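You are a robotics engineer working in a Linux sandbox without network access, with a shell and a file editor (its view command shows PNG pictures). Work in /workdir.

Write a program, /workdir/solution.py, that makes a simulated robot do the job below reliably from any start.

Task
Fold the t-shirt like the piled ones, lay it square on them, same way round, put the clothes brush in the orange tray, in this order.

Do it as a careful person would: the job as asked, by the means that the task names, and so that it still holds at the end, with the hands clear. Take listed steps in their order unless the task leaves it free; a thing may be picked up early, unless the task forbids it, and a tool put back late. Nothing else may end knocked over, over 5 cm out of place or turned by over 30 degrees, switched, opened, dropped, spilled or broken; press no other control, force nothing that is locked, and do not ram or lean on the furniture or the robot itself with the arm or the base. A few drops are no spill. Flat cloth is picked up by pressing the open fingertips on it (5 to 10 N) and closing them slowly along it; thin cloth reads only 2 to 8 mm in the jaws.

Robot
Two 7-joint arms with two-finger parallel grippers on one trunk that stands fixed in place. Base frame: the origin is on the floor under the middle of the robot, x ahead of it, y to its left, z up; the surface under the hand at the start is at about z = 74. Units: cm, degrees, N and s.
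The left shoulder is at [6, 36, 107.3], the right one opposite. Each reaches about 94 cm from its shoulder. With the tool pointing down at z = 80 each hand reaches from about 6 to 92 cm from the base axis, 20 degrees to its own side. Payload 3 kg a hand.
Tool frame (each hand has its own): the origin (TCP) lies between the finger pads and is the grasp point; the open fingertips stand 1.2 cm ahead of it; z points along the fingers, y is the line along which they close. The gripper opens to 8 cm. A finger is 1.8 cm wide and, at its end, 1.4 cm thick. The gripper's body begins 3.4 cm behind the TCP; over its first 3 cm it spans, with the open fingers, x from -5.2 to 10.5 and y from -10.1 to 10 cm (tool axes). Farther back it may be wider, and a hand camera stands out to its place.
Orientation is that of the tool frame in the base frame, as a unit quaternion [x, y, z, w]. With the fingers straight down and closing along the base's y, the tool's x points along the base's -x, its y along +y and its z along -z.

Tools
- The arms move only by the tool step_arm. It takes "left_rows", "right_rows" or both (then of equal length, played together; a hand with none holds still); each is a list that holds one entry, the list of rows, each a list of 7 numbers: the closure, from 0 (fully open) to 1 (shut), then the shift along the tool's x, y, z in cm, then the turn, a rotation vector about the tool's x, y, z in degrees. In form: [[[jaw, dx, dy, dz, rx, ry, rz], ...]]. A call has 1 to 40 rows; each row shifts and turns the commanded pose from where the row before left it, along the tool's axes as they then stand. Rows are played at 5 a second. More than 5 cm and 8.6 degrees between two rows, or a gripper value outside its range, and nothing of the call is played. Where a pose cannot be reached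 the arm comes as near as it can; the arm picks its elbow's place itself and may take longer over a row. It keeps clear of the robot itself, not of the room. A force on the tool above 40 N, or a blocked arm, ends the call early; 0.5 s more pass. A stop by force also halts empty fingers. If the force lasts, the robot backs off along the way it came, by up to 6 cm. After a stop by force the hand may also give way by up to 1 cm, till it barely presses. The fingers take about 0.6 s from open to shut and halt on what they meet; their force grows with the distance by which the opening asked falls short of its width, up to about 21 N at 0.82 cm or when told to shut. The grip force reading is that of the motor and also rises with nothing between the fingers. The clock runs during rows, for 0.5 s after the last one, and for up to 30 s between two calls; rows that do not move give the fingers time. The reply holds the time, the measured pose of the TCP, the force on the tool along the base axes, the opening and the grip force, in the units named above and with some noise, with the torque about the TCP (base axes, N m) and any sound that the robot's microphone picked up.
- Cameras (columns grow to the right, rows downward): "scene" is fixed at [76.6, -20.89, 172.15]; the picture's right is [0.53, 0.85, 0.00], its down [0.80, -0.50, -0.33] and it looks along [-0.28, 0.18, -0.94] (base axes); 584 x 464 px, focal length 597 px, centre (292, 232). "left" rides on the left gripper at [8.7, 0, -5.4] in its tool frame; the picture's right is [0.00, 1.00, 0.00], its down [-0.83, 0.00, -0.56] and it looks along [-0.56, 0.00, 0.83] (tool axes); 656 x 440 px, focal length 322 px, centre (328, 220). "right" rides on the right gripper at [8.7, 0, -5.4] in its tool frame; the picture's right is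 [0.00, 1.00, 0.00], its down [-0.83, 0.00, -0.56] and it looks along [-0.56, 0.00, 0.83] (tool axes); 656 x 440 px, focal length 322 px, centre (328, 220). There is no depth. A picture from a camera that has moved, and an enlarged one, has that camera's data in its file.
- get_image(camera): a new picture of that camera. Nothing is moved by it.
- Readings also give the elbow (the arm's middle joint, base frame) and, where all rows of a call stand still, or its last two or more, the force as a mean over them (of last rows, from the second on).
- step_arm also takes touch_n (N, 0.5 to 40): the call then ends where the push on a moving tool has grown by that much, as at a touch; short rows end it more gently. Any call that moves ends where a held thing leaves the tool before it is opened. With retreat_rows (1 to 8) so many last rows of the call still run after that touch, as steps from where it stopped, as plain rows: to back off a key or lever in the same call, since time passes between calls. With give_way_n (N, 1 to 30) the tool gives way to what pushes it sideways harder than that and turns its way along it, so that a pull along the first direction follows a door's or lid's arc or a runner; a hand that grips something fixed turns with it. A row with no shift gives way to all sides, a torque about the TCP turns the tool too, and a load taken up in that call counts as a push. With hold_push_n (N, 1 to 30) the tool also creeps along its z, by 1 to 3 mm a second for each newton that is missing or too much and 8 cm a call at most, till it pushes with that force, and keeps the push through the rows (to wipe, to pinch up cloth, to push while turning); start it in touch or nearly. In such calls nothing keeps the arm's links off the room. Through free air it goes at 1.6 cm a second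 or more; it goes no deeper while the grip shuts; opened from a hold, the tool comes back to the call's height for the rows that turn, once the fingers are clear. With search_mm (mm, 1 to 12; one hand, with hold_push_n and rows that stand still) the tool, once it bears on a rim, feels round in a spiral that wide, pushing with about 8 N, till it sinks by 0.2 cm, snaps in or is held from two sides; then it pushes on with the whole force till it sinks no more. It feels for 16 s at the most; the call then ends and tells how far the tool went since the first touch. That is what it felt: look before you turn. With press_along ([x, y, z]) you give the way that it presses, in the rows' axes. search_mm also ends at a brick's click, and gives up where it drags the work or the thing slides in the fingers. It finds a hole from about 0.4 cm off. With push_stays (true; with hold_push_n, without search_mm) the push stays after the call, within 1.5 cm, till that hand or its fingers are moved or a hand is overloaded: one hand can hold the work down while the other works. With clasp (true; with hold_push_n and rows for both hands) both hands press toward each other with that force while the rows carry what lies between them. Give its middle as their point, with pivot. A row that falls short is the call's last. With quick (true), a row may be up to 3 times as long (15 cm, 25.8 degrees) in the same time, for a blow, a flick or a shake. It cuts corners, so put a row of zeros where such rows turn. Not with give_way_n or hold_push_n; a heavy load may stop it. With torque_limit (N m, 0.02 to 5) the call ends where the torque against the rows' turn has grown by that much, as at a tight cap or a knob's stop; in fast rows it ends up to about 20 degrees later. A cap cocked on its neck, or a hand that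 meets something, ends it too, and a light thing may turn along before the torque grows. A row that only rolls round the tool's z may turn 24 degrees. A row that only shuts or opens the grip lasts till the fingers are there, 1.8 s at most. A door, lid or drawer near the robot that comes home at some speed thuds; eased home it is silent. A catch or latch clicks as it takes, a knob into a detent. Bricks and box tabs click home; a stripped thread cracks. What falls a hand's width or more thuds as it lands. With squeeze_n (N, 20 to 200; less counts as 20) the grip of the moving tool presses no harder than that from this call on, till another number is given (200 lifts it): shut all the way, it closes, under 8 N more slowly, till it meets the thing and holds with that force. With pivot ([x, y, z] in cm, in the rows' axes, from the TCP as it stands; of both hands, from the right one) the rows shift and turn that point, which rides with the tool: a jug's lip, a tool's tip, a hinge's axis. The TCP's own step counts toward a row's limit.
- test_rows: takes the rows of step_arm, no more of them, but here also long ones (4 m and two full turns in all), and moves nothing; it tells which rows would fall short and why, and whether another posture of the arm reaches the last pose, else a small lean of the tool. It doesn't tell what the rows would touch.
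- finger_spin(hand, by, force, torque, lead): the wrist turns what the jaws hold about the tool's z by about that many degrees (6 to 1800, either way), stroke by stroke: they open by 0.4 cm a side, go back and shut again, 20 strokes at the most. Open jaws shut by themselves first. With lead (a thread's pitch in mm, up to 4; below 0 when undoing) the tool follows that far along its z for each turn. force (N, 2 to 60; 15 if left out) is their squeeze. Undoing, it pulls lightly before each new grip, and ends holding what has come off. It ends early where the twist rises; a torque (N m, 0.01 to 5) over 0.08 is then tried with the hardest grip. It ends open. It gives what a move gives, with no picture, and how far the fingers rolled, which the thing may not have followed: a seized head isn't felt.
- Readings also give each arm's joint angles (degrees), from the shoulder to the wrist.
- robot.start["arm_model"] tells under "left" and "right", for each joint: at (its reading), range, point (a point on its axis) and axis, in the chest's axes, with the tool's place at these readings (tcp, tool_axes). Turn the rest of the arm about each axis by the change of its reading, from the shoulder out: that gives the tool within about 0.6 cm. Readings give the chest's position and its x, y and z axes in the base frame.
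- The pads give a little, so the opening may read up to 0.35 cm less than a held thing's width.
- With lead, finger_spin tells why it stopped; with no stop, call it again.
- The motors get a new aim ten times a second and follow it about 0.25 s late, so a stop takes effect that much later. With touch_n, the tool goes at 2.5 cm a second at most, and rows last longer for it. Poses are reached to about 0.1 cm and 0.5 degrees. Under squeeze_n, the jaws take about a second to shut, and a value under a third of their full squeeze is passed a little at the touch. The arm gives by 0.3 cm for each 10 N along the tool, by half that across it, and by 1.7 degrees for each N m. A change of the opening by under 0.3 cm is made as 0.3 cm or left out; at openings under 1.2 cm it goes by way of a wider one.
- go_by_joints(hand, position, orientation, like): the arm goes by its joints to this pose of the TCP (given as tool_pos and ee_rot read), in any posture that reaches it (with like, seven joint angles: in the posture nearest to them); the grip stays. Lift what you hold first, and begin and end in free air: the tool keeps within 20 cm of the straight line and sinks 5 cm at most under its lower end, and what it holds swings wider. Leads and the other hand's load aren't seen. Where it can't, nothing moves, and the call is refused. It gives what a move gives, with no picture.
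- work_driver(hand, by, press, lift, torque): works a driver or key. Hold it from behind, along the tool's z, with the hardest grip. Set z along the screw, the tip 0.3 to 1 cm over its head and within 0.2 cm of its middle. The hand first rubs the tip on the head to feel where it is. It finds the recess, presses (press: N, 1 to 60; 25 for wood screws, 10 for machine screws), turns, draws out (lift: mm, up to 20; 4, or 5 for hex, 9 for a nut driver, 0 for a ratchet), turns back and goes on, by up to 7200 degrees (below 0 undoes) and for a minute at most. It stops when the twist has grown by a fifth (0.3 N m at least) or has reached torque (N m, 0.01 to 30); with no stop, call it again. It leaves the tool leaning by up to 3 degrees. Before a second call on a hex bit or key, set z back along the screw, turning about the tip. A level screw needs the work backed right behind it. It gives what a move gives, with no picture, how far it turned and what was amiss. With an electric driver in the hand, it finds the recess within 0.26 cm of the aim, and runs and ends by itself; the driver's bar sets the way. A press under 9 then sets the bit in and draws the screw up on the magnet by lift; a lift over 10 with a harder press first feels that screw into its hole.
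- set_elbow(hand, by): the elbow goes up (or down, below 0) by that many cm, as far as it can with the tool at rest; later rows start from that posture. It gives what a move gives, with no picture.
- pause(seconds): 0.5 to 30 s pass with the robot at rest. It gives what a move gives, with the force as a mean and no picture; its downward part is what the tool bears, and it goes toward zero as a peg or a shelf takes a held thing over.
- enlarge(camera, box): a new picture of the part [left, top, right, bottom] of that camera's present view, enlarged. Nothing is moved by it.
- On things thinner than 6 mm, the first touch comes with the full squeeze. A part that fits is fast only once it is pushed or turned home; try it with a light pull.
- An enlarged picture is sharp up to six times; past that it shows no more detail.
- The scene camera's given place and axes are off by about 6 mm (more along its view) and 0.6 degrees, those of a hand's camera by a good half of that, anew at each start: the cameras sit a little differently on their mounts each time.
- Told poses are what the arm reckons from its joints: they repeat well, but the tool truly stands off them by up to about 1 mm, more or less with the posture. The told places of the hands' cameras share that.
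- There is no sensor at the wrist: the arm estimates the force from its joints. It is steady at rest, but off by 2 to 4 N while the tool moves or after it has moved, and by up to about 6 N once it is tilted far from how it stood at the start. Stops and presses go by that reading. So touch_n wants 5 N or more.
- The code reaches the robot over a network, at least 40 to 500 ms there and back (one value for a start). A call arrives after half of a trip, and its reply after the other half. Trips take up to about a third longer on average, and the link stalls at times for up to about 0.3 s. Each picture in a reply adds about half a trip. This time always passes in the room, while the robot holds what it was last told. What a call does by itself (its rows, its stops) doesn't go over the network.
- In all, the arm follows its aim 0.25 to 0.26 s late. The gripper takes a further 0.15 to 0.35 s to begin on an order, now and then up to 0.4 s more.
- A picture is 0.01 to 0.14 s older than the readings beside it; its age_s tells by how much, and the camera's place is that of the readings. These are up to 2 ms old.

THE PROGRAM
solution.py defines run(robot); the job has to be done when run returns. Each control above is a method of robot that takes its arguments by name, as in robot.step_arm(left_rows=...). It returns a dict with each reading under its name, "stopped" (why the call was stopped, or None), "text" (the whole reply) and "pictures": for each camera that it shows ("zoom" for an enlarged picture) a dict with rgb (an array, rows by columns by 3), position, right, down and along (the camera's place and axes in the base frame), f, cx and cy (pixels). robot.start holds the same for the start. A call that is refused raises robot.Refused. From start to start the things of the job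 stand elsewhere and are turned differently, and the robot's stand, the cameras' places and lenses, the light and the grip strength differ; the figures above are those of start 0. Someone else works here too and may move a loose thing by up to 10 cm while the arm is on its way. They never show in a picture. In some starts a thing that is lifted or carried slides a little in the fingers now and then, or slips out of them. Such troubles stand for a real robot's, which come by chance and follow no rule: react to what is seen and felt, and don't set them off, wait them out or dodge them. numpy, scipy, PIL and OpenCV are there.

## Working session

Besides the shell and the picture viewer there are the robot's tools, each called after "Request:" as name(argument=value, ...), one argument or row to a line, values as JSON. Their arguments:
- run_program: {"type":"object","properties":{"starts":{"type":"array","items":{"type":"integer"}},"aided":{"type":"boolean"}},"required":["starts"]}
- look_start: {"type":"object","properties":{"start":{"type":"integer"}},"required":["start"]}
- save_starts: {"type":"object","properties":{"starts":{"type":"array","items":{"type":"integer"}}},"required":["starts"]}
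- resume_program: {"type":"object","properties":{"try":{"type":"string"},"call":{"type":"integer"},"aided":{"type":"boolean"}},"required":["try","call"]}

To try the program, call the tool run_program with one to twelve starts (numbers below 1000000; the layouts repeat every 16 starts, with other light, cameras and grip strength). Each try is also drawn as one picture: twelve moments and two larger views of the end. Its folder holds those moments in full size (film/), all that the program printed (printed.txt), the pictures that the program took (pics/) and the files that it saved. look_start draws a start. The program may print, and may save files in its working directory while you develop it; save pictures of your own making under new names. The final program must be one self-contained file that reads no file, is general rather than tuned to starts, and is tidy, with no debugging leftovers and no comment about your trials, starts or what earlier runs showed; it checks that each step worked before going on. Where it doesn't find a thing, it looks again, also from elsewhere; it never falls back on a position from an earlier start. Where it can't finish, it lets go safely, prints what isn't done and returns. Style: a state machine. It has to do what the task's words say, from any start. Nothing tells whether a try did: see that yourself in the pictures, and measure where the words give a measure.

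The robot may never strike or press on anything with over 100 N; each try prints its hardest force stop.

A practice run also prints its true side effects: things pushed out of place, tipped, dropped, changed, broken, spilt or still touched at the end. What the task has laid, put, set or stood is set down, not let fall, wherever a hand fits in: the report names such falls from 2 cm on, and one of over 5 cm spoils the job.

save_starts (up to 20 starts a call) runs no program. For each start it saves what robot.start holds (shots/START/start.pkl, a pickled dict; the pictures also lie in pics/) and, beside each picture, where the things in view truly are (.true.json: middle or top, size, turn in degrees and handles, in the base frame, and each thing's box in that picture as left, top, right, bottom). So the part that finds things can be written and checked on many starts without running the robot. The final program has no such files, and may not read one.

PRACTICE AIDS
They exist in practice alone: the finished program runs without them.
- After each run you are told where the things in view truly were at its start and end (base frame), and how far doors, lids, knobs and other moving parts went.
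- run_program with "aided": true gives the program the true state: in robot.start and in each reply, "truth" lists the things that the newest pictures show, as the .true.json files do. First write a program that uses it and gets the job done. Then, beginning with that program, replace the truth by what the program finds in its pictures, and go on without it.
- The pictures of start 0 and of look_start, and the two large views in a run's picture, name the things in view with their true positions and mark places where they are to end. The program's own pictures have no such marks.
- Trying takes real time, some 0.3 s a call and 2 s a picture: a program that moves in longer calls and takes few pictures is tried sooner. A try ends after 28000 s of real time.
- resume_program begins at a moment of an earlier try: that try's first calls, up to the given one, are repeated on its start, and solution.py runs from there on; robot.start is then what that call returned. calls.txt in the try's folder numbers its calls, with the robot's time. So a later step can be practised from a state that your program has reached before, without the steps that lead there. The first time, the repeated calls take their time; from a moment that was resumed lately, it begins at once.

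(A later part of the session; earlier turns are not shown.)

```bash
cd /workdir; sed -n 420,1000p solution.py
```

```text
        self.set_opening(**openings)
        self.order("step_arm", **{hand + "_rows": [[[self.closure[hand]] + [0] * 6]] for hand in openings})

    def lower(self, **poses):
        """Bring the fingertips down to these poses, slowly at the last."""
        self.must_move(3, **{hand: [(level(point, TABLE + 3.4), turn)] for hand, (point, turn) in poses.items()})
        self.move(0.5, **{hand: [pose] for hand, pose in poses.items()})

    def pinch(self, drifts, **options):
        """Shut the fingertips slowly along the cloth that they press on, each hand drifting by a vector."""
        goals = {hand: self.at(hand) + drift for hand, drift in drifts.items()}
        for _ in range(3):
            rows = {}
            for hand, goal in goals.items():
                shift = (self.turn(hand).inv().apply(level(goal - self.at(hand), 0)) / 8).tolist()
                first, *closing = np.linspace(self.closure[hand], 1, 9).tolist()
                rows[hand + "_rows"] = [[[first] + [0] * 6] + [[c, *shift, 0, 0, 0] for c in closing] + [[1] + [0] * 6]]
            self.order("step_arm", **rows, **options)
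            if not self.now["stopped"] or max(map(self.width, goals)) < 1:
                break
            self.set_opening(**{hand: min(self.width(hand), 8) for hand in goals})
        self.set_opening(**dict.fromkeys(goals, 0))

    def rise(self, *hands, z=TABLE + 24):
        low = {hand: [[0, 0, z - self.at(hand)[2]]] for hand in hands if self.at(hand)[2] < z - 1}
        if low:
            self.shift(**low)

    def rest(self, *hands):
        """Bring empty hands up and out of the way, open and in the arms' plain posture."""
        self.rise(*hands)
        for hand in hands:
            if not self.order("go_by_joints", hand=hand, position=REST[hand].tolist(), orientation=[0, 1, 0, 0],
                              like=REST_POSTURE):
                self.move(**{hand: [(REST[hand], tool(0))]})

    def picture(self, hand):
        return View(self.robot.get_image(camera=hand)["pictures"][hand])

    def look(self, hand, target, height=52, yaw=0):
        self.rise(hand)
        self.set_opening(**{hand: 8})
        self.move(**{hand: [viewpoint(hand, target, height, yaw)]})
        return self.picture(hand)

    def search(self, hand, what, find, target, yaw=0):
        """Look for a thing at the target, then from other places around it."""
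        for offset in ((0, 0, 0), (-9, 0, 3), (6, -12, 3), (6, 12, 3), (14, 0, 0)):
            found = find(self.look(hand, target + offset, yaw=yaw))
            if found is not None:
                return found
        raise Trouble(f"the {what} was not found")


# ---------------------------------------------------------------- the job

class Job:
    """The state machine. Each state does one step, checks it and returns the state to go on with."""

    def __init__(self, robot):
        self.arms = Arms(robot)
        self.visits, self.troubles = Counter(), Counter()
        self.undone = [FOLD, STOW]
        self.last_steps = []
        self.collar = self.landing = self.half = self.brush = self.parking = None
        self.tray = self.tray_home = self.pile = self.pile_home = None
        self.shear, self.laid = 0.0, False

    def work(self):
        """Run the states. One in trouble lets go and has a second try, unless it was holding the shirt."""
        state = self.survey
        while state is not None:
            name = state.__name__
            self.visits[name] += 1
            try:
                if self.visits[name] > (14 if state in (self.clear_brush, self.stow_brush, self.check_brush) else 8):
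                    raise Trouble("too many attempts")
                state = state()
            except (Trouble, self.arms.robot.Refused) as trouble:
                print(f"Trouble in {name}: {trouble}")
                self.let_go()
                self.troubles[name] += 1
                if self.troubles[name] > 1 or state in (self.fold_in_half, self.meet_hem, self.lay_on_pile):
                    state = self.wind_up()
        self.arms.rest(*HANDS)
        print("Not done: " + "; ".join(self.undone) if self.undone else "The job is done.")

    def owe(self, task, state):
        """Note a task for the end, and the state that does it. The one noted last is done first."""
        if task not in self.undone:
            self.undone.append(task)
        if state not in self.last_steps:
            self.last_steps.append(state)

    def done(self, task):
        self.undone.remove(task)
        return self.wind_up()

    def wind_up(self):
        return self.last_steps.pop() if self.last_steps else None

    def let_go(self):
        """Set down whatever is held, open the fingers and take the hands clear."""
        arms = self.arms
        holding = [hand for hand in HANDS if arms.closure[hand] == 1]
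        if holding:
            floor = PILE_TOP + 2.5 if any(self.over_pile(arms.at(hand)) for hand in holding) else TABLE + 2.4
            drop = min(arms.at(hand)[2] for hand in holding) - floor
            if drop > 0:
                arms.move(3, touch=8, **{hand: [(arms.at(hand) - [0, 0, drop], arms.turn(hand))] for hand in holding})
            arms.grip(**{hand: min(arms.width(hand) + 3, 8) for hand in holding})
            arms.set_opening(**dict.fromkeys(holding, 8))
        arms.rest(*HANDS)

    def over_pile(self, point):
        return self.pile is not None and apart(point, self.pile.at) < 26

    # -- looking round, and making room

    def survey(self):
        """Find the shirt and the tray, and choose where to fold the one and to park the brush."""
        arms = self.arms
        arms.rest(*HANDS)
        self.collar = self.locate_collar(MIDDLE_PART)
        edge = find_table_edge(arms.picture("right"), self.collar)
        self.locate_tray()
        self.tray_home, (x, y, _) = self.tray, self.tray.at
        self.landing = Place(level([max(edge - 0.3, 28), min(y - 0.5, 10.5)], 0), 0.0)
        self.parking = Place(level([max(x + 4, self.landing.at[0] + 43), y + 19], 0), 90.0)
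        self.owe(STOW, self.stow_brush)
        return self.clear_brush

    def locate_collar(self, around):
        return self.arms.search("right", "t-shirt's collar", lambda view: find_collar(view, around, 22), around)

    def locate_tray(self):
        around = LEFT_PART if self.tray is None else self.tray.at
        self.tray = self.arms.search("left", "tray", find_tray, level(around, TABLE))

    def locate_brush(self):
        around = LEFT_PART if self.brush is None else self.brush.at
        self.brush = self.arms.search("left", "brush", find_brush, level(around, TABLE))

    def clear_brush(self):
        """The shirt is folded where the brush lies, so the brush waits beside the tray."""
        self.locate_brush()
        if apart(self.brush.at, self.parking.at) < 4:
            return self.clear_tray
        round_the_tray = level([min(self.brush.at[0], self.tray.at[0] - 14), self.parking.at[1]], 0)
        self.carry_brush(self.parking, via=round_the_tray)
        return self.clear_brush

    def clear_tray(self):
        """The shirt folded in half needs more room than there is in front of the tray."""
        self.locate_tray()
        home = self.tray_home
        aside = Place(level([max(home.at[0], self.landing.at[0] + 45), home.at[1]], 0), home.turn)
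        if matches(self.tray, aside, 1.5, 8):
            self.arms.rest("left")
            return self.grip_shoulders
        self.owe(RETURN_TRAY, self.return_tray)
        self.slide_tray(aside)
        return self.clear_tray

    def return_tray(self):
        self.locate_tray()
        if matches(self.tray, self.tray_home, 1.5, 8):
            return self.done(RETURN_TRAY)
        self.slide_tray(self.tray_home)
        return self.return_tray

    def slide_tray(self, goal):
        """Take the tray by its near wall, or by an end if the brush is in the way, and slide it to the goal."""
        arms = self.arms

        def at_wall(place, side, height):
            across = wrap(place.turn + 90, 180)
            wall = place.at - (TRAY_SIZE[0 if side else 1] / 2 - 0.2) * unit(across + side)
            return within_reach("left", level(wall, TABLE + height), tool(across if side else across - 90))

        def room(side):
            wall, _ = at_wall(self.tray, side, 0)
            return min(5, *(apart(wall, spot(self.brush, along, 0, 0)) for along in (-3.6, 0, 3.6)))

        side = max((0, -90, 90), key=room)
        arms.set_opening(left=2.6)
        arms.must_move(left=[at_wall(self.tray, side, 20), at_wall(self.tray, side, 6)])
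        if arms.move(2, touch=9, left=[at_wall(self.tray, side, 2.8)]):
            arms.grip(left=0)
            arms.move(1.5, left=[at_wall(goal, side, 2.9)])
            arms.grip(left=2.6)
        arms.rise("left")

    def over_tray(self, point, margin):
        """Whether a brush at this point, lying along the tray, comes within the margin of it or over it."""
        return covers(self.tray, np.add(TRAY_SIZE, BRUSH_SIZE), point, margin)

    # -- the brush

    def carry_brush(self, goal, via=None):
        """Set the brush down at the goal. From too near for the left arm, the right one brings it part way."""
        arms, hand = self.arms, "left"
        if arm_span("left", level(self.brush.at, TABLE + 2.2), tool(0)) < SPAN_MIN:
            hand, goal, via = "right", Place(level([44, self.brush.at[1]], 0), self.brush.turn), None
            arms.rest("left")
            arms.move(left=[(REST["left"] + [0, 26, 4], tool(0))])
        if self.pick_brush(hand):
            steady = self.move_brush(hand, goal, via)
            if not steady and self.holds_brush(hand) and self.over_tray(arms.at(hand), 0):
                arms.shift(3.5, **{hand: [[0, 0, 5], level(self.parking.at - arms.at(hand), 5)]})
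            if self.holds_brush(hand):
                floor = TABLE + (0.4 if self.over_tray(arms.at(hand), -3) else 0)
                arms.move(1, touch=7, **{hand: [(level(arms.at(hand), floor + 2.0), arms.turn(hand))]})
            self.brush = Place(level(arms.at(hand), 0), goal.turn)
        arms.grip(**{hand: 5.8})
        arms.rise(hand)
        if hand == "right":
            arms.rest("right")

    def brush_ends(self):
        return [spot(self.brush, end * BRUSH_SIZE[0] / 2, 0, 0) for end in (1, -1)]

    def brush_on_tray(self):
        """Whether the brush is in the tray or on its rim, where it may be lying aslant."""
        return any(covers(self.tray, TRAY_SIZE, point, 0.8) for point in (self.brush.at, *self.brush_ends()))

    def brush_beside_tray(self):
        """Whether the brush lies outside the tray, too close to it for a finger to go between."""
        fingers = [spot(self.brush, 0, across, 0) for across in (-4.1, 4.1)]
        return (not covers(self.tray, TRAY_SIZE, self.brush.at)
                and any(covers(self.tray, TRAY_SIZE, finger, 1.1) for finger in fingers))

    def pick_brush(self, hand):
        """Look once more from close above, in case the brush has been moved, and grip it across its middle."""
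        arms = self.arms
        arms.set_opening(**{hand: 6.8})
        for _ in range(4):
            middle = bearing_of(self.brush.at - SHOULDER[hand]) + (-15 if hand == "left" else 0)
            turn = tool(middle + wrap(self.brush.turn - middle, 180))
            arms.must_move(**{hand: [within_reach(hand, level(self.brush.at, z), turn) for z in (98, TABLE + 12)]})
            seen = find_brush(arms.picture(hand))
            if seen is None and self.brush_on_tray():
                break
            if seen is None:
                return False
            still = matches(seen, self.brush, 1.5, 6)
            self.brush = seen
            if still:
                break
        if hand == "left" and arm_span(hand, level(self.brush.at, TABLE + 2.2), turn) < SPAN_MIN - 1:
            return False
        if self.brush_beside_tray():
            across = unit(self.tray.turn + 90)
            away = math.copysign(7.5, (self.tray.at - self.brush.at) @ across) * across
            self.slide_tray(Place(self.tray.at + away, self.tray.turn))
            self.locate_tray()
            return False
        arms.move(**{hand: [within_reach(hand, level(self.brush.at, TABLE + 7), turn)]})
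        down = arms.move(2, touch=9, **{hand: [within_reach(hand, level(self.brush.at, TABLE + 2.2), turn)]})
        if down or self.brush_on_tray():
            arms.grip(**{hand: 0})
        return self.holds_brush(hand)

    def holds_brush(self, hand):
        """Whether the jaws hold the brush, by its back or by the narrower bristles."""
        return -1.0 < self.arms.width(hand) - BRUSH_SIZE[1] < 0.25

    def move_brush(self, hand, goal, via):
        """Carry the brush low to above the goal. Tells whether it sat in the middle of the jaws all the way."""
        arms, start = self.arms, self.arms.at(hand)
        yaw = bearing_of(arms.turn(hand).apply([-1, 0, 0]))
        gripped = arms.picture(hand)
        if not centred(gripped, start, yaw + 180) and not self.brush_on_tray():
            return False
        spin = wrap(goal.turn - yaw, 180)
        corners = np.array([start, *([] if via is None else [via]), goal.at])[:, :2] @ [1, 1j]
        run_up = np.r_[0, np.cumsum(np.abs(np.diff(corners)))]
        shares = np.linspace(0, 1, 2 + int(run_up[-1] / 3.4))
        points = [np.array([p.real, p.imag, 0]) for p in np.interp(shares * run_up[-1], run_up, corners)]
        near = [self.over_tray(point, 4.5 if share < 0.5 else 1.5) for point, share in zip(points, shares)]
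        lifts = [4.8 if any(near[max(k - 1, 0):k + 2]) else 1.5 for k in range(len(points))]
        way = [within_reach(hand, level(point, start[2] + lift), tool(yaw + spin * min(2 * share, 1)))
               for point, lift, share in zip(points, lifts, shares)]
        for leg in (way[:1], way[1:]):
            if not arms.move(3.5, **{hand: leg}) or not self.holds_brush(hand):
                return False
            if not same_seat(gripped, arms.picture(hand)):
                return False
        return True

    def stow_brush(self):
        self.locate_tray()
        self.locate_brush()
        self.carry_brush(self.tray)
        return self.check_brush

    def check_brush(self):
        """See that both ends of the brush are inside the tray, and that the tray is in its place."""
        view = self.arms.look("left", level(self.tray.at, TABLE), height=36)
        tray, brush = find_tray(view), find_brush(view, TABLE + 0.4)
        if tray is None or brush is None:
            return self.stow_brush
        self.brush = brush
        if not all(covers(tray, TRAY_SIZE, end) for end in self.brush_ends()):
            return self.stow_brush
        if not matches(tray, self.tray_home, 3.5, 20):
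            self.owe(RETURN_TRAY, self.return_tray)
        return self.done(STOW)

    # -- folding the shirt in half

    def grip_shoulders(self):
        """Pinch both shoulders, after a close look that the seams are still where they were seen."""
        arms = self.arms
        self.collar = self.locate_collar(level(self.collar.at + [4, 0, 0], TABLE))
        depth, across = SHOULDER_GRIP
        poses = {hand: within_reach(hand, spot(self.collar, depth, side * across, TABLE + 1.35),
                                    tool(self.collar.turn - side * 25))
                 for hand, side in zip(HANDS, (1, -1))}
        arms.set_opening(left=4.8, right=4.8)
        arms.must_move(**{hand: [(level(point, TABLE + 14), turn)] for hand, (point, turn) in poses.items()})
        for hand, (point, _) in poses.items():
            view = arms.picture(hand)
            seam = view.cloth_ends(level(point + 2 * unit(self.collar.turn), TABLE + 0.25), self.collar.turn + 180, 10)
            if abs(seam - (2 + depth - SEAM[-1, 0])) > 1.5:
                return self.start_over
        arms.lower(**poses)
        by_force = {"hold_push_n": 8} if self.visits["start_over"] > 1 else {}
        arms.pinch(dict.fromkeys(HANDS, np.zeros(3)), **by_force)
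        return self.fold_in_half if self.holds_cloth() else self.start_over

    def holds_cloth(self):
        return all(0.15 < self.arms.width(hand) < 2.2 for hand in HANDS)

    def start_over(self):
        self.let_go()
        return self.grip_shoulders

    def carry_shoulders(self, middles, step):
        across = np.array([0, SHOULDER_GRIP[1] - 0.3, 0])
        ways = {hand: [within_reach(hand, middle + side * across, tool(0)) for middle in np.array(middles, float)]
                for hand, side in zip(HANDS, (1, -1))}
        return self.arms.move(step, **ways) and self.holds_cloth()

    def fold_in_half(self):
        """Lift the shirt till it hangs, lay it down hem first going outward, and bring the shoulders back over it."""
        arms = self.arms
        x0, y0, _ = (arms.at("left") + arms.at("right")) / 2
        x, y, _ = self.landing.at
        depth = SHOULDER_GRIP[0]
        hanging = TABLE + SHIRT_LENGTH - depth + 0.5
        upright = TABLE + FOLDED_LENGTH - depth + 3.7
        hem, fold = x + HEM_LANDING, x + FOLDED_LENGTH + 0.3
        lift = [(x0 + 1, y0, 90), (max(x0 + 3, 44), y0 + 0.27 * (y - y0), 115), (46, y0 + 0.62 * (y - y0), hanging + 2),
                (hem + 3, y, hanging + 5), (hem - 8, y, hanging + 5)]
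        lay = [(hem - 6, y, hanging + 1), (hem + 3, y, hanging - 4), (hem + HEM_DRAG, y, hanging - 7.5),
               (fold + 2, y, upright), (fold, y, upright - 3), (fold - 9, y, upright - 10),
               (x + depth + 2, y, TABLE + 7)]
        if not self.carry_shoulders(lift, 4):
            return self.start_over
        arms.order("pause", seconds=0.6)
        return self.meet_hem if self.carry_shoulders(lay, 3) else self.start_over

    def meet_hem(self):
        """See where the hem came to lie, and set the shoulders down to match it."""
        arms, hems = self.arms, []
        for hand, side in zip(HANDS, (1, -1)):
            start = level(arms.at(hand) + [2, -2 * side, 0], TABLE + 0.25)
            hems.append(start[0] - arms.picture(hand).cloth_ends(start, 180, 14))
        x, y, _ = self.landing.at
        x += np.clip(np.mean(hems) - HEM_DEPTH - x, -2.5, 2.5)
        self.landing = Place(np.array([x, y, 0]), 0.0)
        self.carry_shoulders([(x + SHOULDER_GRIP[0] - 2, y, TABLE + 3)], 3)
        arms.grip(left=4, right=4)
        arms.rest(*HANDS)
        return self.check_half_fold

    def locate_half_fold(self):
        self.half = self.arms.search("left", "half-folded t-shirt", lambda view: find_half_fold(view, self.landing.at),
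                                     spot(self.landing, 18, -7, TABLE))

    def check_half_fold(self):
        self.locate_half_fold()
        if abs(self.half.length - FOLDED_LENGTH) < 6:
            return self.fetch_pile
        self.collar = self.landing
        return self.start_over

    # -- moving the pile

    def locate_pile(self, around, within, **options):
        around = level(around, PILE_TOP)
        yaw = bearing_of(around - SHOULDER["right"])
        self.pile = self.arms.search("right", "pile", lambda view: find_pile(view, around, within, **options),
                                     around, yaw)

    def push_pile(self, toward, distance, swing):
        """Push the lowest shirt with the open fingertips, along an arc that leaves square to a side or an end.

        `toward` is the direction in the pile's own frame and `swing` the turn that the pile is to make on the way.
        """
        arms = self.arms
        lean = 25 if self.laid or toward == -90 else 15
        clear = 4.0 if self.laid else 1.8
        depth = (PILE_WIDTH if toward % 180 else PILE_LENGTH) / 2
        swing = np.clip(swing, -1.4 * distance, 1.4 * distance)
        lever = np.clip(-400 * math.radians(swing) / distance, -7, 7)
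        start = Place(self.pile.at, self.pile.turn + toward)

        def along_arc(share):
            return Place(start.at + share * distance * unit(start.turn + share * swing / 2), start.turn + share * swing)

        def contact(share, gap=0.0, height=0.0):
            """The pose that pushes at this share of the way, leaning less where the arm would fall short."""
            place = along_arc(share)
            yaw = place.turn + (180 if toward == -90 else 0)
            nearer = math.copysign(1, (SHOULDER["right"] - place.at) @ unit(place.turn + 90))
            choices = [(by, lever) for by in range(lean, -9, -1)]
            choices += [(-8, lever + nearer * k) for k in range(1, 9) if toward % 180]
            for by, left in choices:
                cos, sin = math.cos(math.radians(by)), math.sin(math.radians(by))
                behind = depth + gap + 0.9 * cos + 1.2 * max(sin, 0)
                point = spot(place, -behind, left, TABLE + 1.7 + max(-by, 0) / 16)
                turn = tool(min(yaw, 205 + bearing_of(point - SHOULDER["right"])), by, place.turn)
                if arm_span("right", point, turn) < SPAN_MAX + 1.8:
                    break
            return point + [0, 0, height], turn

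        arms.rise("right")
        arms.must_move(right=[(arms.at("right"), tool(start.turn / 2 if toward == 180 else 0)),
                              contact(0, clear, 20), contact(0, clear, 7)])
        if arms.move(2, touch=12, right=[contact(0, clear)]):
            way = [contact(share) for share in np.linspace(0, 1, 9)]
            for _ in range(4):
                way = [pose for pose in way if (pose[0] - arms.at("right")) @ unit(start.turn + swing / 2) > 0]
                if not way or arms.move(1.6, right=way):
                    break
            if self.pile_home is None:
                self.pile_home = self.pile
                self.owe(RETURN_PILE, self.return_pile)
            self.pile = Place(along_arc(1).at, self.pile.turn + swing)
        away = -unit(start.turn + swing)
        arms.shift(1, right=[2 * away + [0, 0, 1.5]])
        arms.shift(right=[2 * away + [0, 0, 13]])
        arms.rest("right")

    def steer_pile(self, goal, play):
        """Push the pile sideways: half way along an S-curve to a far goal, or in one arc to a near one."""
        way, turn = goal.at - self.pile.at, self.pile.turn
        toward = math.copysign(90, way[1])
        straight = wrap(bearing_of(way) - toward)
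        if abs(way[1]) > 28:
            self.push_pile(toward, np.linalg.norm(way) / 2, 2 * straight - (turn + goal.turn) / 2 - turn)
        else:
            final = np.clip(2 * straight - turn, goal.turn - play, goal.turn + play)
            self.push_pile(toward, abs(way[1]) / math.cos(math.radians(turn + final) / 2), final - turn)

    def fetch_pile(self):
        """Slide the pile to where both arms reach over it, just clear of the shirt's sleeve."""
        if self.pile is None:
            self.locate_pile(RIGHT_PART, 20)
        else:
            self.locate_pile(self.pile.at, 22)
        x, y, _ = self.pile.at
        station = Place(np.array([np.clip(x, *STATION_X), self.landing.at[1] - 45.5, 0]), STATION_TURN)
        sideways, swing = station.at[1] - y, station.turn - self.pile.turn
        if sideways > 2:
            self.steer_pile(station, 2)
        elif x > STATION_X[1] + 2:
            self.push_pile(180, x - station.at[0], swing)
        elif sideways < -3.5 or abs(swing) > 7:
            self.push_pile(-90, 12 - sideways, swing / 2)
        else:
            self.arms.rest("right")
            return self.grip_side
        return self.fetch_pile

    def return_pile(self):
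        self.locate_pile(self.pile.at, 22, top=PILE_TOP + 1.2, least=0.4)
        miss = self.pile_home.at - self.pile.at
        ahead, left = miss @ unit(self.pile.turn), miss @ unit(self.pile.turn + 90)
        if np.linalg.norm(miss) < 2.6:
            self.arms.rest("right")
            return self.done(RETURN_PILE)
        if abs(left) > min(abs(ahead), 4):
            self.steer_pile(self.pile_home, 4)
        else:
            self.push_pile(0 if ahead > 0 else 180, abs(ahead), 0)
        return self.return_pile

    # -- turning the sides under, on the pile

    def grip_side(self):
        """Pinch through all layers at both ends of the right side's fold line."""
        arms = self.arms
        self.locate_half_fold()
        line = bearing_of(self.half.fold_end - self.half.seam_end)
        inward = line + 38
        goal = level(self.half.seam_end + SEAM_GRIP[0] * unit(line), TABLE + 0.4)
        view = arms.picture("left")
        # The outer finger starts just off the shoulder seam, so that it gathers every layer.
        edge = max(view.cloth_ends(goal + a * unit(inward + 90), inward + 180, 9) for a in (-0.9, 0, 0.9))
        slack = np.clip(edge - 5.2, -0.9, 0.7)
        drift = (1.9 + slack) * unit(inward)
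        # The hanging shirt shears toward its folded end, the more so after a shallow pinch or with its top askew.
        self.shear = np.clip(slack + self.half.askew, -0.8, 1.5)
        at_fold = self.half.fold_end - FOLD_GRIP[0] * unit(line)
        poses = {"left": (level(at_fold, TABLE + 1.2), tool(line - 245, 3, line + 205)),
                 "right": (level(goal - drift, TABLE + 1.25), tool(inward - 90, 3, inward))}
        arms.set_opening(left=FOLD_GRIP[1], right=SEAM_GRIP[1])
        arms.must_move(left=[(np.array([55, 25, 105]), tool(-90)), (np.array([64, 15, 100]), tool(-235)),
                             (level(poses["left"][0], 88), poses["left"][1])],
                       right=[(np.array([46, -32, 104]), tool(-20)), (np.array([45, -25, 100]), tool(-45)),
                              (level(poses["right"][0], 88), poses["right"][1])])
        arms.lower(**poses)
        arms.pinch({"left": np.zeros(3), "right": drift})
        if self.holds_cloth():
            return self.lay_on_pile
        self.let_go()
        return self.grip_side

    def lay_on_pile(self):
        """Lift the shirt, turn it round, and sweep it to and fro so that both sides end up underneath."""
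        arms, pile = self.arms, self.pile
        middle = (arms.at("left") + arms.at("right")) / 2
        half = apart(arms.at("left"), arms.at("right")) / 2 + STRETCH
        line = bearing_of(arms.at("right") - arms.at("left")) % 360
        along = apart(middle, self.half.fold_end) - self.half.length / 2 + 0.4 * self.shear
        skew = SKEW + 0.5 * self.shear

        def carry(stations, step, tilt=0.0):
            """Take the held line through stations of (middle, heading, left tool's lean, right tool's lean)."""
            ways = {hand: [] for hand in HANDS}
            for point, heading, *leans in stations:
                for hand, end, yaw, lean in zip(HANDS, (heading + 180, heading), (-65, 122), leans):
                    turn = leaning(end + 180, SPREAD) * tool(heading + yaw, lean, heading - 90)
                    lift = [0, 0, tilt / 2 if hand == "right" else -tilt / 2]
                    ways[hand].append(within_reach(hand, np.asarray(point) + half * unit(end) + lift, turn))
            arms.move(step, **ways)
            if arms.now["stopped"] or not self.holds_cloth():
                raise Trouble("the t-shirt could not be carried to the pile")

        sweep = [(spot(pile, along + ahead, across - PILE_WIDTH / 2, PILE_TOP + z), pile.turn + turn, *leans)
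                 for ahead, across, z, turn, *leans in SWEEP]
        carry([(level(middle, 80), line, 0, 0), (level(middle + [2, 4, 0], 92), 190, 0, 0),
               ((53, 5, 104), 205, 0, 0), ((55, 5, 122), 235, 0, 0), ((57, 3, 133), 270, 0, 0)], 3.5)
        carry([((56, -8, 133), 300, 10, 0)] + sweep[:2], 3, skew)
        arms.order("pause", seconds=1.5)
        carry(sweep[2:4], 2.5, skew)
        carry(sweep[4:], 2.5)
        arms.grip(left=3.5, right=3.5)
        self.laid = True
        arms.set_opening(left=7, right=7)
        back = {hand: arms.turn(hand).apply([0, 0, -6]) for hand in HANDS}
        arms.shift(1.5, **{hand: [back[hand], back[hand] + [0, 0, 6]] for hand in HANDS})
        arms.rest(*HANDS)
        return self.pat_flat

    def pat_flat(self):
        """Press the folds flat along both sides and the folded end."""
        arms, turn = self.arms, tool(self.pile.turn + 90)
        arms.set_opening(right=5.6)
        pats = [(11, 11), (0, 11), (-11, 11), (-12, 4), (-12, -4), (-11, -11), (0, -11), (11, -11)]
        for along, across in pats:
            arms.move(4, right=[(spot(self.pile, along, across, PILE_TOP + z), turn) for z in (7.5, 2.3, 2.2, 7.5)])
        return self.check_fold

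    def check_fold(self):
        """See that the shirt keeps to the pile's edges, with its front on top and the same way round."""
        view = self.arms.look("right", level(self.pile.at, PILE_TOP), yaw=self.pile.turn)
        due = spot(self.pile, PILED[:, 0].max() + 1 - PRINT_DEPTH, 0, PILE_TOP + 1.5)
        mark, past = find_print(view, due), overhang(view, self.pile)
        if past > TOLERANCE:
            raise Trouble(f"the t-shirt reaches {past:.1f} cm past the pile's edge")
        if mark is None or apart(mark, due) > TOLERANCE:
            raise Trouble("the t-shirt's front is not in the middle of the pile")
        return self.done(FOLD)


def run(robot):
    Job(robot).work()
```

```bash
cd /workdir/dev; cat final.py; echo ------; cat build.py; echo -----; cat tail.py; echo ----; cat feat.py; ls ../runs | tail -5
```

```text
from viz import *
import main as M
def rights(d):
    calls=[l.split() for l in open(d+'/calls.txt')]
    fs=[f for f in sorted(glob.glob(d+'/pics/*.png')) if not f.split('/')[-1].startswith('000')]
    n=lambda f:int(f.split('/')[-1][:3])
    # the check picture: first right picture after the two left ones of grip_side
    k=[i for i in range(3,len(fs)) if fs[i].endswith('right.png') and fs[i-1].endswith('left.png') and fs[i-2].endswith('left.png') and n(fs[i-1])-n(fs[i-2])==1 and n(fs[i])-n(fs[i-1])>15][-1]
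    before=[f for f in fs[:k] if f.endswith('right.png')][-1]
    return before,fs[k],[f for f in fs[k:] if f.endswith('right.png')][-1]
def draw(p,pile,s,label):
    C=pile.at; xr=(C[0]-23,C[0]+23); yr=(C[1]-19,C[1]+19)
    im=ortho(p,81.3,xr,yr,s,grid=False)
    im=np.clip(im.astype(float)*(150/np.median(im[im.shape[0]//3:2*im.shape[0]//3,im.shape[1]//3:2*im.shape[1]//3,2])),0,255).astype(np.uint8)
    P=[M.spot(pile,i*18.6,j*14.3,0)[:2] for i,j in ((1,1),(1,-1),(-1,-1),(-1,1))]
    cv2.polylines(im,[np.array([[(yr[1]-y)*s,(xr[1]-x)*s] for x,y in P],np.int32)],True,(0,255,0),1)
    cv2.putText(im,label,(4,14),0,.5,(255,0,0),1); return im
if __name__=='__main__':
    ims=[]; print('start     le  leM   ri  riM   fo  foM   co    px   py')
    for d in [d for r in sys.argv[1].split(',') for d in sorted(glob.glob(f'/workdir/runs/{int(r):03d}_*'),key=lambda d:int(d.split('start')[-1]))]:
        try: a,b,c=map(load,rights(d))
        except IndexError: print(d,'no check picture'); continue
        pile=M.find_pile(M.View(a),np.array([53,-37,0]),14); v=M.View(b); pt=pile.turn
        due=M.spot(pile,-4.4,0,81.4); m=M.find_print(v,due)-due
        ex=lambda sd:[11+v.cloth_ends(M.spot(pile,al,sd*11,81.3),pt+sd*90,10) for al in np.arange(-15,13.1,1)]
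        le,ri=ex(1),ex(-1); fo=[12+v.cloth_ends(M.spot(pile,-12,ac,81.3),pt+180,12) for ac in range(-12,13)]; co=[12+v.cloth_ends(M.spot(pile,12,ac,80.3),pt,12) for ac in range(-13,14)]
        print(d[14:].replace('start','').ljust(8),*[f'{x:4.1f}' for x in (np.median(le),max(le),np.median(ri),max(ri),np.median(fo),max(fo),max(co),m@M.unit(pt),m@M.unit(pt+90))])
        if len(sys.argv)>2 and sys.argv[2]=='back':
            pile=M.find_pile(M.View(c),np.array([54,-74,0]),22,top=M.PILE_TOP+1.2,least=0.2); b=c
        ims.append(draw(b,pile,8.5,d.split('start')[1]))
    save('a',tile(ims,4))
------
import sys,pickle,os
starts=[int(x) for x in sys.argv[1].split(',')]
T={s:[round(float(v),2) for v in pickle.load(open(f'/workdir/shots/{s}/start.pkl','rb'))['pictures']['scene']['position']] for s in starts if os.path.exists(f'/workdir/shots/{s}/start.pkl')} or {0:[0,0,0]}
src=open('/workdir/dev/main.py').read()+open('/workdir/dev/tail.py').read()+f'CAMS = {T}\n'+''.join(open(f).read() for f in sys.argv[2:])
open('/workdir/solution.py','w').write(src); compile(src,'s','exec'); print('built',list(T))
-----


# ======== dev hooks
import pickle, time, builtins
T0 = time.time()
def log(*a):
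    with open("log.txt", "a") as f: builtins.print(f"({time.time()-T0:.0f})", *a, file=f)
class Spy:
    def __init__(self, robot):
        self.r, self.start, self.Refused, self.n, self.state, self.calls = robot, robot.start, robot.Refused, 0, "", 0
    def __getattr__(self, name):
        def call(**kw):
            r = getattr(self.r, name)(**kw); self.calls += 1
            if name == "get_image":
                self.n += 1; d = dict(r["pictures"][kw["camera"]]); d["truth"] = r.get("truth")
                pickle.dump(d, open(f"snap_{self.n:02d}_{self.state}_{kw['camera']}.pkl", "wb"))
            elif "left_tool_pos" in r:
                log(self.calls, name[:4], r["time_s"], *[f"{h[0]}:{[round(v,1) for v in r[h+'_tool_pos']]} F={r[h+'_force'][2]} w={r[h+'_grip_width']} j={[round(a) for a in r[h+'_joint angles']]}".replace(", ", ",") for h in HANDS])
                if r["stopped"]: log("   STOP", r["stopped"][:110])
                for l in r["text"].split("\n"):
                    if "out of reach" in l: log("   SHORT", l[:150])
            return r
        return call
def hook(name):
    f = getattr(Job, name)
    def g(self):
        spy = self.arms.robot; spy.state = name; log("==", name, "after call", spy.calls)
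        if name in BEFORE: BEFORE[name](self)
        spy.state = name
        if name == STOP_AT: self.let_go(); self.undone = ["dev stop"]; return None
        return f(self)
    g.__name__ = name; setattr(Job, name, g)
def endshot(self, name, side=True):
    arms = self.arms; arms.robot.state = name
    arms.look("right", level(self.pile.at, PILE_TOP), yaw=self.pile.turn)
    if side:
        arms.robot.state = name + "side"
        arms.move(left=[(spot(self.pile, 0, 42, 100), tool(self.pile.turn - 90, 20)), (spot(self.pile, 0, 36, 90), tool(self.pile.turn - 90, 35))]); arms.picture("left"); arms.rest("left")
def backshot(self):
    if self.laid and self.visits["return_tray"] == 1:
        self.arms.robot.state = "back"; self.arms.look("right", level(self.pile.at, PILE_TOP), yaw=bearing_of(self.pile.at - SHOULDER["right"])); self.arms.rest("right")
        log("final", self.pile.at[:2].round(1).tolist(), round(self.pile.turn, 1), "home", self.pile_home.at[:2].round(1).tolist(), round(self.pile_home.turn, 1))
BEFORE = {"return_tray": backshot, "pat_flat": lambda self: endshot(self, "laid", False), "check_fold": lambda self: endshot(self, "end"),
          "lay_on_pile": lambda self: log("half", round(self.half.length, 1), "pile", self.pile.at[:2].round(1).tolist(), round(self.pile.turn, 1))}
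STOP_AT = None
for n in "survey clear_brush clear_tray return_tray grip_shoulders start_over fold_in_half meet_hem check_half_fold fetch_pile grip_side lay_on_pile pat_flat check_fold return_pile stow_brush check_brush".split(): hook(n)
_push = Job.push_pile
def push_logged(self, *a):
    log("push from", self.pile.at[:2].round(1).tolist(), round(self.pile.turn, 1), np.round(a, 1).tolist()); _push(self, *a)
Job.push_pile = push_logged
def which(robot):
    p = robot.start["pictures"]["scene"]["position"]
    return min(CAMS, key=lambda k: np.linalg.norm(np.array(CAMS[k]) - p))
def variant(k): pass
def run(robot):
    variant(list(CAMS).index(which(robot)))
    Job(Spy(robot)).work()
----
from viz import *
import main as M, re, os
def pr(view, around):
    c=M.find_print(view,around)
    if c is None: return None,0
    x, y = np.meshgrid(c[0]+np.arange(-9, 9, 0.1), c[1]+np.arange(-9, 9, 0.1))
    g=view.footprint(view.light[...,1],x,y,[around[2]]); w=np.clip(g-np.median(g)-0.2,0,0.3)*(np.hypot(x-c[0],y-c[1])<8.8)
    best=max(np.arange(-15,15,0.5),key=lambda a:(np.histogram(((x-c[0])*np.cos(np.radians(a))+(y-c[1])*np.sin(np.radians(a))).ravel(),np.arange(-12,12,.4),weights=w.ravel())[0]**2).sum())
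    return c,best
def feats(d):
    cache=d+'/feat.json'
    if os.path.exists(cache): return json.load(open(cache))
    L=open(d+'/log.txt').read(); m=re.findall(r'half (\S+) pile \[(\S+), (\S+)\] (\S+)',L)
    f=sorted(glob.glob(d+'/snap_*_end_right.pkl'))
    if not m or not f: return None
    Lh,px,py,pt=map(float,m[-1]); pile=M.Place(np.array([px,py,0]),pt)
    lines=L.split('\n'); k=max(i for i,l in enumerate(lines) if '== lay_on_pile' in l)
    P=lambda l:[np.array(eval(x)) for x in re.findall(r'[lr]:(\[[^]]*\])',l)]
    j=max(i for i,l in enumerate(lines) if '== grip_side' in l)
    b=[l for l in lines[j:k] if ' l:[' in l]; l1,r1=P(b[-1]); l0,r0=P([l for l in b if P(l)[1][2]<76][0])
    gs=sorted(glob.glob(d+'/snap_*grip_side_left.pkl')); g=load(gs[-1]); t=([t for t in g.get('truth') or [] if t['name']=='purple t-shirt']+[None])[0]
    gv=M.View(g); c0,a0=pr(gv,np.array([r1[0]+14.5,r1[1]+12.6,74.9])); C=c0-[22.5,0,0]
    e=load(f[-1]); due=M.spot(pile,-4.9,0,81.4); v=M.View(e); c,a=pr(v,due); te=([t for t in e.get('truth') or [] if t['name']=='purple t-shirt']+[None])[0]
    rel=lambda p:np.array([(np.array(p)-pile.at)@M.unit(pt),(np.array(p)-pile.at)@M.unit(pt+90)])
    ex=lambda sd:[11+v.cloth_ends(M.spot(pile,al,sd*11,81.3),pt+sd*90,10) for al in np.arange(-15,13.1,1)]
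    le,ri=ex(1),ex(-1); fo=[12+v.cloth_ends(M.spot(pile,-12,ac,81.3),pt+180,12) for ac in range(-12,13)]; co=[12+v.cloth_ends(M.spot(pile,12,ac,80.3),pt,12) for ac in range(-13,14)]
    line=M.bearing_of(l1-r1); inner=r0+4*M.unit(line+38)-C
    seam=lambda y:8-gv.cloth_ends(M.level(C+[8,y,0],74.4),180,10)
    F=dict(L=Lh,drift=np.linalg.norm((r1-r0)[:2]),Mx=inner[0],My=inner[1],Rx=(r1-C)[0],Ry=(r1-C)[1],Lx=(l1-C)[0],Ly=(l1-C)[1],a0=a0,seamR=seam(-15),seamL=seam(15),
      px=rel(c)[0]+4.9,py=rel(c)[1],tilt=a-pt,le=np.median(le),leM=max(le),ri=np.median(ri),riM=max(ri),fo=np.median(fo),foR=max(fo[:9]),foL=max(fo[-9:]),foM=max(fo),co=max(co),pt=pt,X=px)
    fx=lambda y:29+gv.cloth_ends(M.level(C+[29,y,0],75.2),0,14)
    sd=lambda x,sg:15+gv.cloth_ends(M.level(C+[x,15*sg,0],74.8),90*sg,16)
    F.update(fA=fx(-13),fM=fx(0),fB=fx(13),fBB=fx(20),cre=fx(13)+fx(18)-fx(-13)-fx(-8),sA=sd(Lh-3.5,-1),sB=sd(Lh-3.5,1),line=line)
    if t and te: F.update(hemR=t['own_corners'][0][0]-C[0],hemL=t['own_corners'][1][0]-C[0],slvB=rel(te['own_corners'][2])[0],hemB=rel(te['own_corners'][1])[0],mid=rel(te['centre'])[0],midy=rel(te['centre'])[1],top=te['top_z'],neck=rel(te['neck'])[0],necky=rel(te['neck'])[1],
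        slv0R=t['own_corners'][3][0]-C[0],slv0L=t['own_corners'][2][0]-C[0])
    F={k:round(float(x),2) for k,x in F.items()}; json.dump(F,open(cache,'w')); return F
def table(runs):
    R={}
    for r in runs.split(','):
        for d in sorted(glob.glob(f'/workdir/runs/{int(r):03d}_*'),key=lambda d:int(d.split('start')[-1])):
            F=feats(d)
            if F:
                k=re.findall(r'skew (\S+)',open(d+'/log.txt').read()); F['skew']=float(k[-1]) if k else 0.0; F['rot']=F['seamL']-F['seamR']; F['shear']=float(np.clip(F['rot'],-1.5,1.5)+(9.6-F['Mx'])/0.79); F['edge']=float((re.findall(r'edge (\S+)',open(d+'/printed.txt').read()) or ['nan'])[-1])
            if F: R[d[14:].replace('start','')]=F
    return R
if __name__=='__main__':
    R=table(sys.argv[1]); keys=sys.argv[2].split(',')
    print(' '*9,*[k.rjust(5) for k in keys])
    for n,F in R.items(): print(n.ljust(9),*[f"{F.get(k,float('nan')):5.1f}" for k in keys])
    print('mean'.ljust(9),*[f"{np.nanmean([F.get(k,np.nan) for F in R.values()]):5.1f}" for k in keys])
    print('sd'.ljust(9),*[f"{np.nanstd([F.get(k,np.nan) for F in R.values()]):5.1f}" for k in keys])
079_start227
079_start228
079_start229
079_start230
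079_start231
```

```bash
cd /workdir/dev; python3 final.py 79; cp ../tmp/a.png ../tmp/a79.png; python3 final.py 73; cp ../tmp/a.png ../tmp/a73.png; cat viz.py; cat endview.py
```

```text
start     le  leM   ri  riM   fo  foM   co    px   py
079_220  13.1 14.1 14.7 14.8 17.6 17.8 18.6  1.5 -0.7
079_221  14.0 15.3 13.5 13.8 17.7 18.1 18.7  0.7 -0.3
079_222  13.8 14.4 13.8 13.9 17.9 18.8 18.2  0.9  0.4
079_223  13.6 14.1 14.6 15.2 17.8 18.1 19.4  1.9 -0.2
079_224  13.7 14.0 13.9 14.6 17.7 18.4 18.4  1.2 -0.3
079_225  13.7 14.3 13.5 13.8 17.6 18.0 18.6  1.3  0.7
079_226  13.6 14.0 14.8 15.5 17.7 18.4 18.5  1.0  0.4
079_227  13.4 13.8 13.9 14.2 17.4 17.6 18.6  2.0 -0.6
079_228  13.4 13.8 14.8 15.3 18.9 20.5 18.0  1.4 -0.4
079_229  13.7 14.4 14.3 14.8 17.7 18.5 18.2  0.9 -1.1
079_230  13.1 14.0 13.0 13.4 17.6 18.2 18.6  1.1 -0.8
079_231  14.8 15.8 14.3 14.6 17.5 17.7 18.9  1.5 -0.7
start     le  leM   ri  riM   fo  foM   co    px   py
073_208  14.4 15.1 14.2 14.6 18.2 19.3 17.4  0.1 -0.9
073_209  14.3 14.8 14.2 14.4 17.8 18.6 18.0  0.8 -1.1
073_210  13.8 14.2 14.0 14.2 17.7 18.5 18.1  0.5 -1.0
073_211  13.1 13.6 14.3 14.5 18.0 18.7 17.5 -0.8 -0.9
073_212  13.9 14.6 14.4 15.7 19.2 20.8 18.4  1.1  0.0
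073_213  13.4 13.7 14.1 14.4 18.6 19.3 17.6  0.4 -1.6
073_214  13.1 13.6 15.8 15.9 18.0 20.1 17.8  0.8 -2.0
073_215  13.3 13.6 14.4 14.7 17.7 19.0 16.8 -0.8 -1.4
073_216  14.3 15.1 14.1 14.5 18.5 19.2 16.8 -0.2 -0.6
073_217  13.0 13.6 14.3 14.5 18.7 19.3 16.9 -0.3 -0.6
073_218  13.4 14.2 14.6 15.1 18.1 18.9 17.2 -0.3 -0.8
073_219  12.8 13.4 14.7 15.0 17.5 17.7 18.4  1.6 -1.3
import pickle, glob, sys, json, numpy as np, cv2
def load(p):
    if p.endswith('.pkl'): return pickle.load(open(p,'rb'))
    d=json.load(open(p[:-4]+'.json')); d={k:(np.array(v) if isinstance(v,list) else v) for k,v in d.items()}
    d['rgb']=cv2.imread(p)[:,:,::-1].copy(); return d
def proj(pic,P):
    d=np.asarray(P,float)-pic['position']
    z=d@pic['along']; z=np.where(z>1e-3,z,1e-3)
    return np.stack([pic['cx']+pic['f']*(d@pic['right'])/z, pic['cy']+pic['f']*(d@pic['down'])/z],-1)
def ortho(pic,z,xr,yr,s=6,grid=True):
    # picture up = +x, picture left = +y
    xs=np.arange(xr[1],xr[0],-1/s); ys=np.arange(yr[1],yr[0],-1/s)
    X,Y=np.meshgrid(xs,ys,indexing='ij')
    uv=(proj(pic,np.stack([X,Y,np.full_like(X,z)],-1))-0.5).astype(np.float32)
    im=cv2.remap(pic['rgb'],uv[...,0],uv[...,1],cv2.INTER_CUBIC)
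    if grid:
        o=im.copy()
        for x in range(int(np.ceil(xr[0]/10))*10,int(xr[1])+1,10):
            r=int(round((xr[1]-x)*s)); cv2.line(o,(0,r),(im.shape[1],r),(0,255,255),1)
        for y in range(int(np.ceil(yr[0]/10))*10,int(yr[1])+1,10):
            c=int(round((yr[1]-y)*s)); cv2.line(o,(c,0),(c,im.shape[0]),(0,255,255),1)
        im=cv2.addWeighted(im,.75,o,.25,0)
        for x in range(int(np.ceil(xr[0]/10))*10,int(xr[1])+1,10): cv2.putText(im,str(x),(0,int((xr[1]-x)*s)+4),0,.38,(255,0,0),1)
        for y in range(int(np.ceil(yr[0]/10))*10,int(yr[1])+1,10): cv2.putText(im,str(y),(int((yr[1]-y)*s)-10,10),0,.38,(255,0,0),1)
    return im
def save(n,im): cv2.imwrite('/workdir/tmp/'+n+'.png',np.ascontiguousarray(im[:,:,::-1]))
def tile(ims,cols,w=None,labels=None):
    if w: ims=[cv2.resize(i,(w,int(i.shape[0]*w/i.shape[1])),interpolation=cv2.INTER_AREA) for i in ims]
    H=max(i.shape[0] for i in ims); W=max(i.shape[1] for i in ims)
    rows=(len(ims)+cols-1)//cols
    out=np.zeros((rows*H,cols*W,3),np.uint8)
    for k,i in enumerate(ims):
        r,c=divmod(k,cols); out[r*H:r*H+i.shape[0],c*W:c*W+i.shape[1]]=i
        if labels: cv2.putText(out,str(labels[k]),(c*W+18,r*H+28),0,.55,(255,255,0),2)
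    return out
import sys
from viz import *
def endview(d,name='end',s=9):
    p=load(sorted(glob.glob(d+f'/snap_*_{name}_right.pkl'))[-1])
    b=[t for t in p['truth'] if t['name'].startswith('folded')]
    import re
    m=re.findall(r'half \S+ pile \[(\S+), (\S+)\] (\S+)',open(d+'/log.txt').read()) if name!='back' else re.findall(r'final \[(\S+), (\S+)\] (\S+)',open(d+'/log.txt').read())
    C=np.array(b[0]['centre'] if b else [float(m[-1][0]),float(m[-1][1]),0]); t=np.radians(b[0]['yaw']+90 if b else float(m[-1][2]))
    xr=(C[0]-24,C[0]+24); yr=(C[1]-20,C[1]+20)
    im=ortho(p,81.5,xr,yr,s,grid=False)
    im=np.clip(im.astype(float)*(150/np.median(im[im.shape[0]//3:2*im.shape[0]//3,im.shape[1]//3:2*im.shape[1]//3,2])),0,255).astype(np.uint8)
    a=np.array([np.cos(t),np.sin(t)]); m=np.array([-a[1],a[0]])
    P=[C[:2]+i*18.6*a+j*14.3*m for i,j in ((1,1),(1,-1),(-1,-1),(-1,1))]
    cv2.polylines(im,[np.array([[(yr[1]-y)*s,(xr[1]-x)*s] for x,y in P],np.int32)],True,(0,255,0),1)
    sh=([t for t in p['truth'] if t['name'].startswith('purple')]+[dict(top_z=0,centre=[0,0,0])])[0]
    cv2.putText(im,f"{d.split('/')[-1]} top {sh['top_z']} mid {sh['centre'][2]}",(4,14),0,.45,(255,0,0),1)
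    f=sorted(glob.glob(d+f'/snap_*_{name}side_left.pkl'))
    if f:
        q=load(f[-1]); w=im.shape[1]; us=np.linspace(-24,24,w); zs=np.arange(89,73,-48/w)
        U,Z=np.meshgrid(us,zs); Pw=np.dstack([C[0]+13*m[0]-U*a[0],C[1]+13*m[1]-U*a[1],Z])
        uv=(proj(q,Pw)-.5).astype(np.float32); sd=cv2.remap(q['rgb'],uv[...,0],uv[...,1],cv2.INTER_CUBIC)
        sd=(255*(sd/255.)**0.7).astype(np.uint8)
        im=np.vstack([im,sd])
    return im
if __name__=='__main__':
    name=sys.argv[3] if len(sys.argv)>3 else 'end'
    ds=[d for r in sys.argv[1].split(',') for d in sorted(glob.glob(f'/workdir/runs/{int(r):03d}_*'),key=lambda d:int(d.split('start')[-1]))]
    cols=int(sys.argv[2])
    save('a',tile([endview(d,n,min(13,1300/cols/40)) for d in ds for n in name.split(',') if glob.glob(d+f'/snap_*_{n}_right.pkl')],cols))
```

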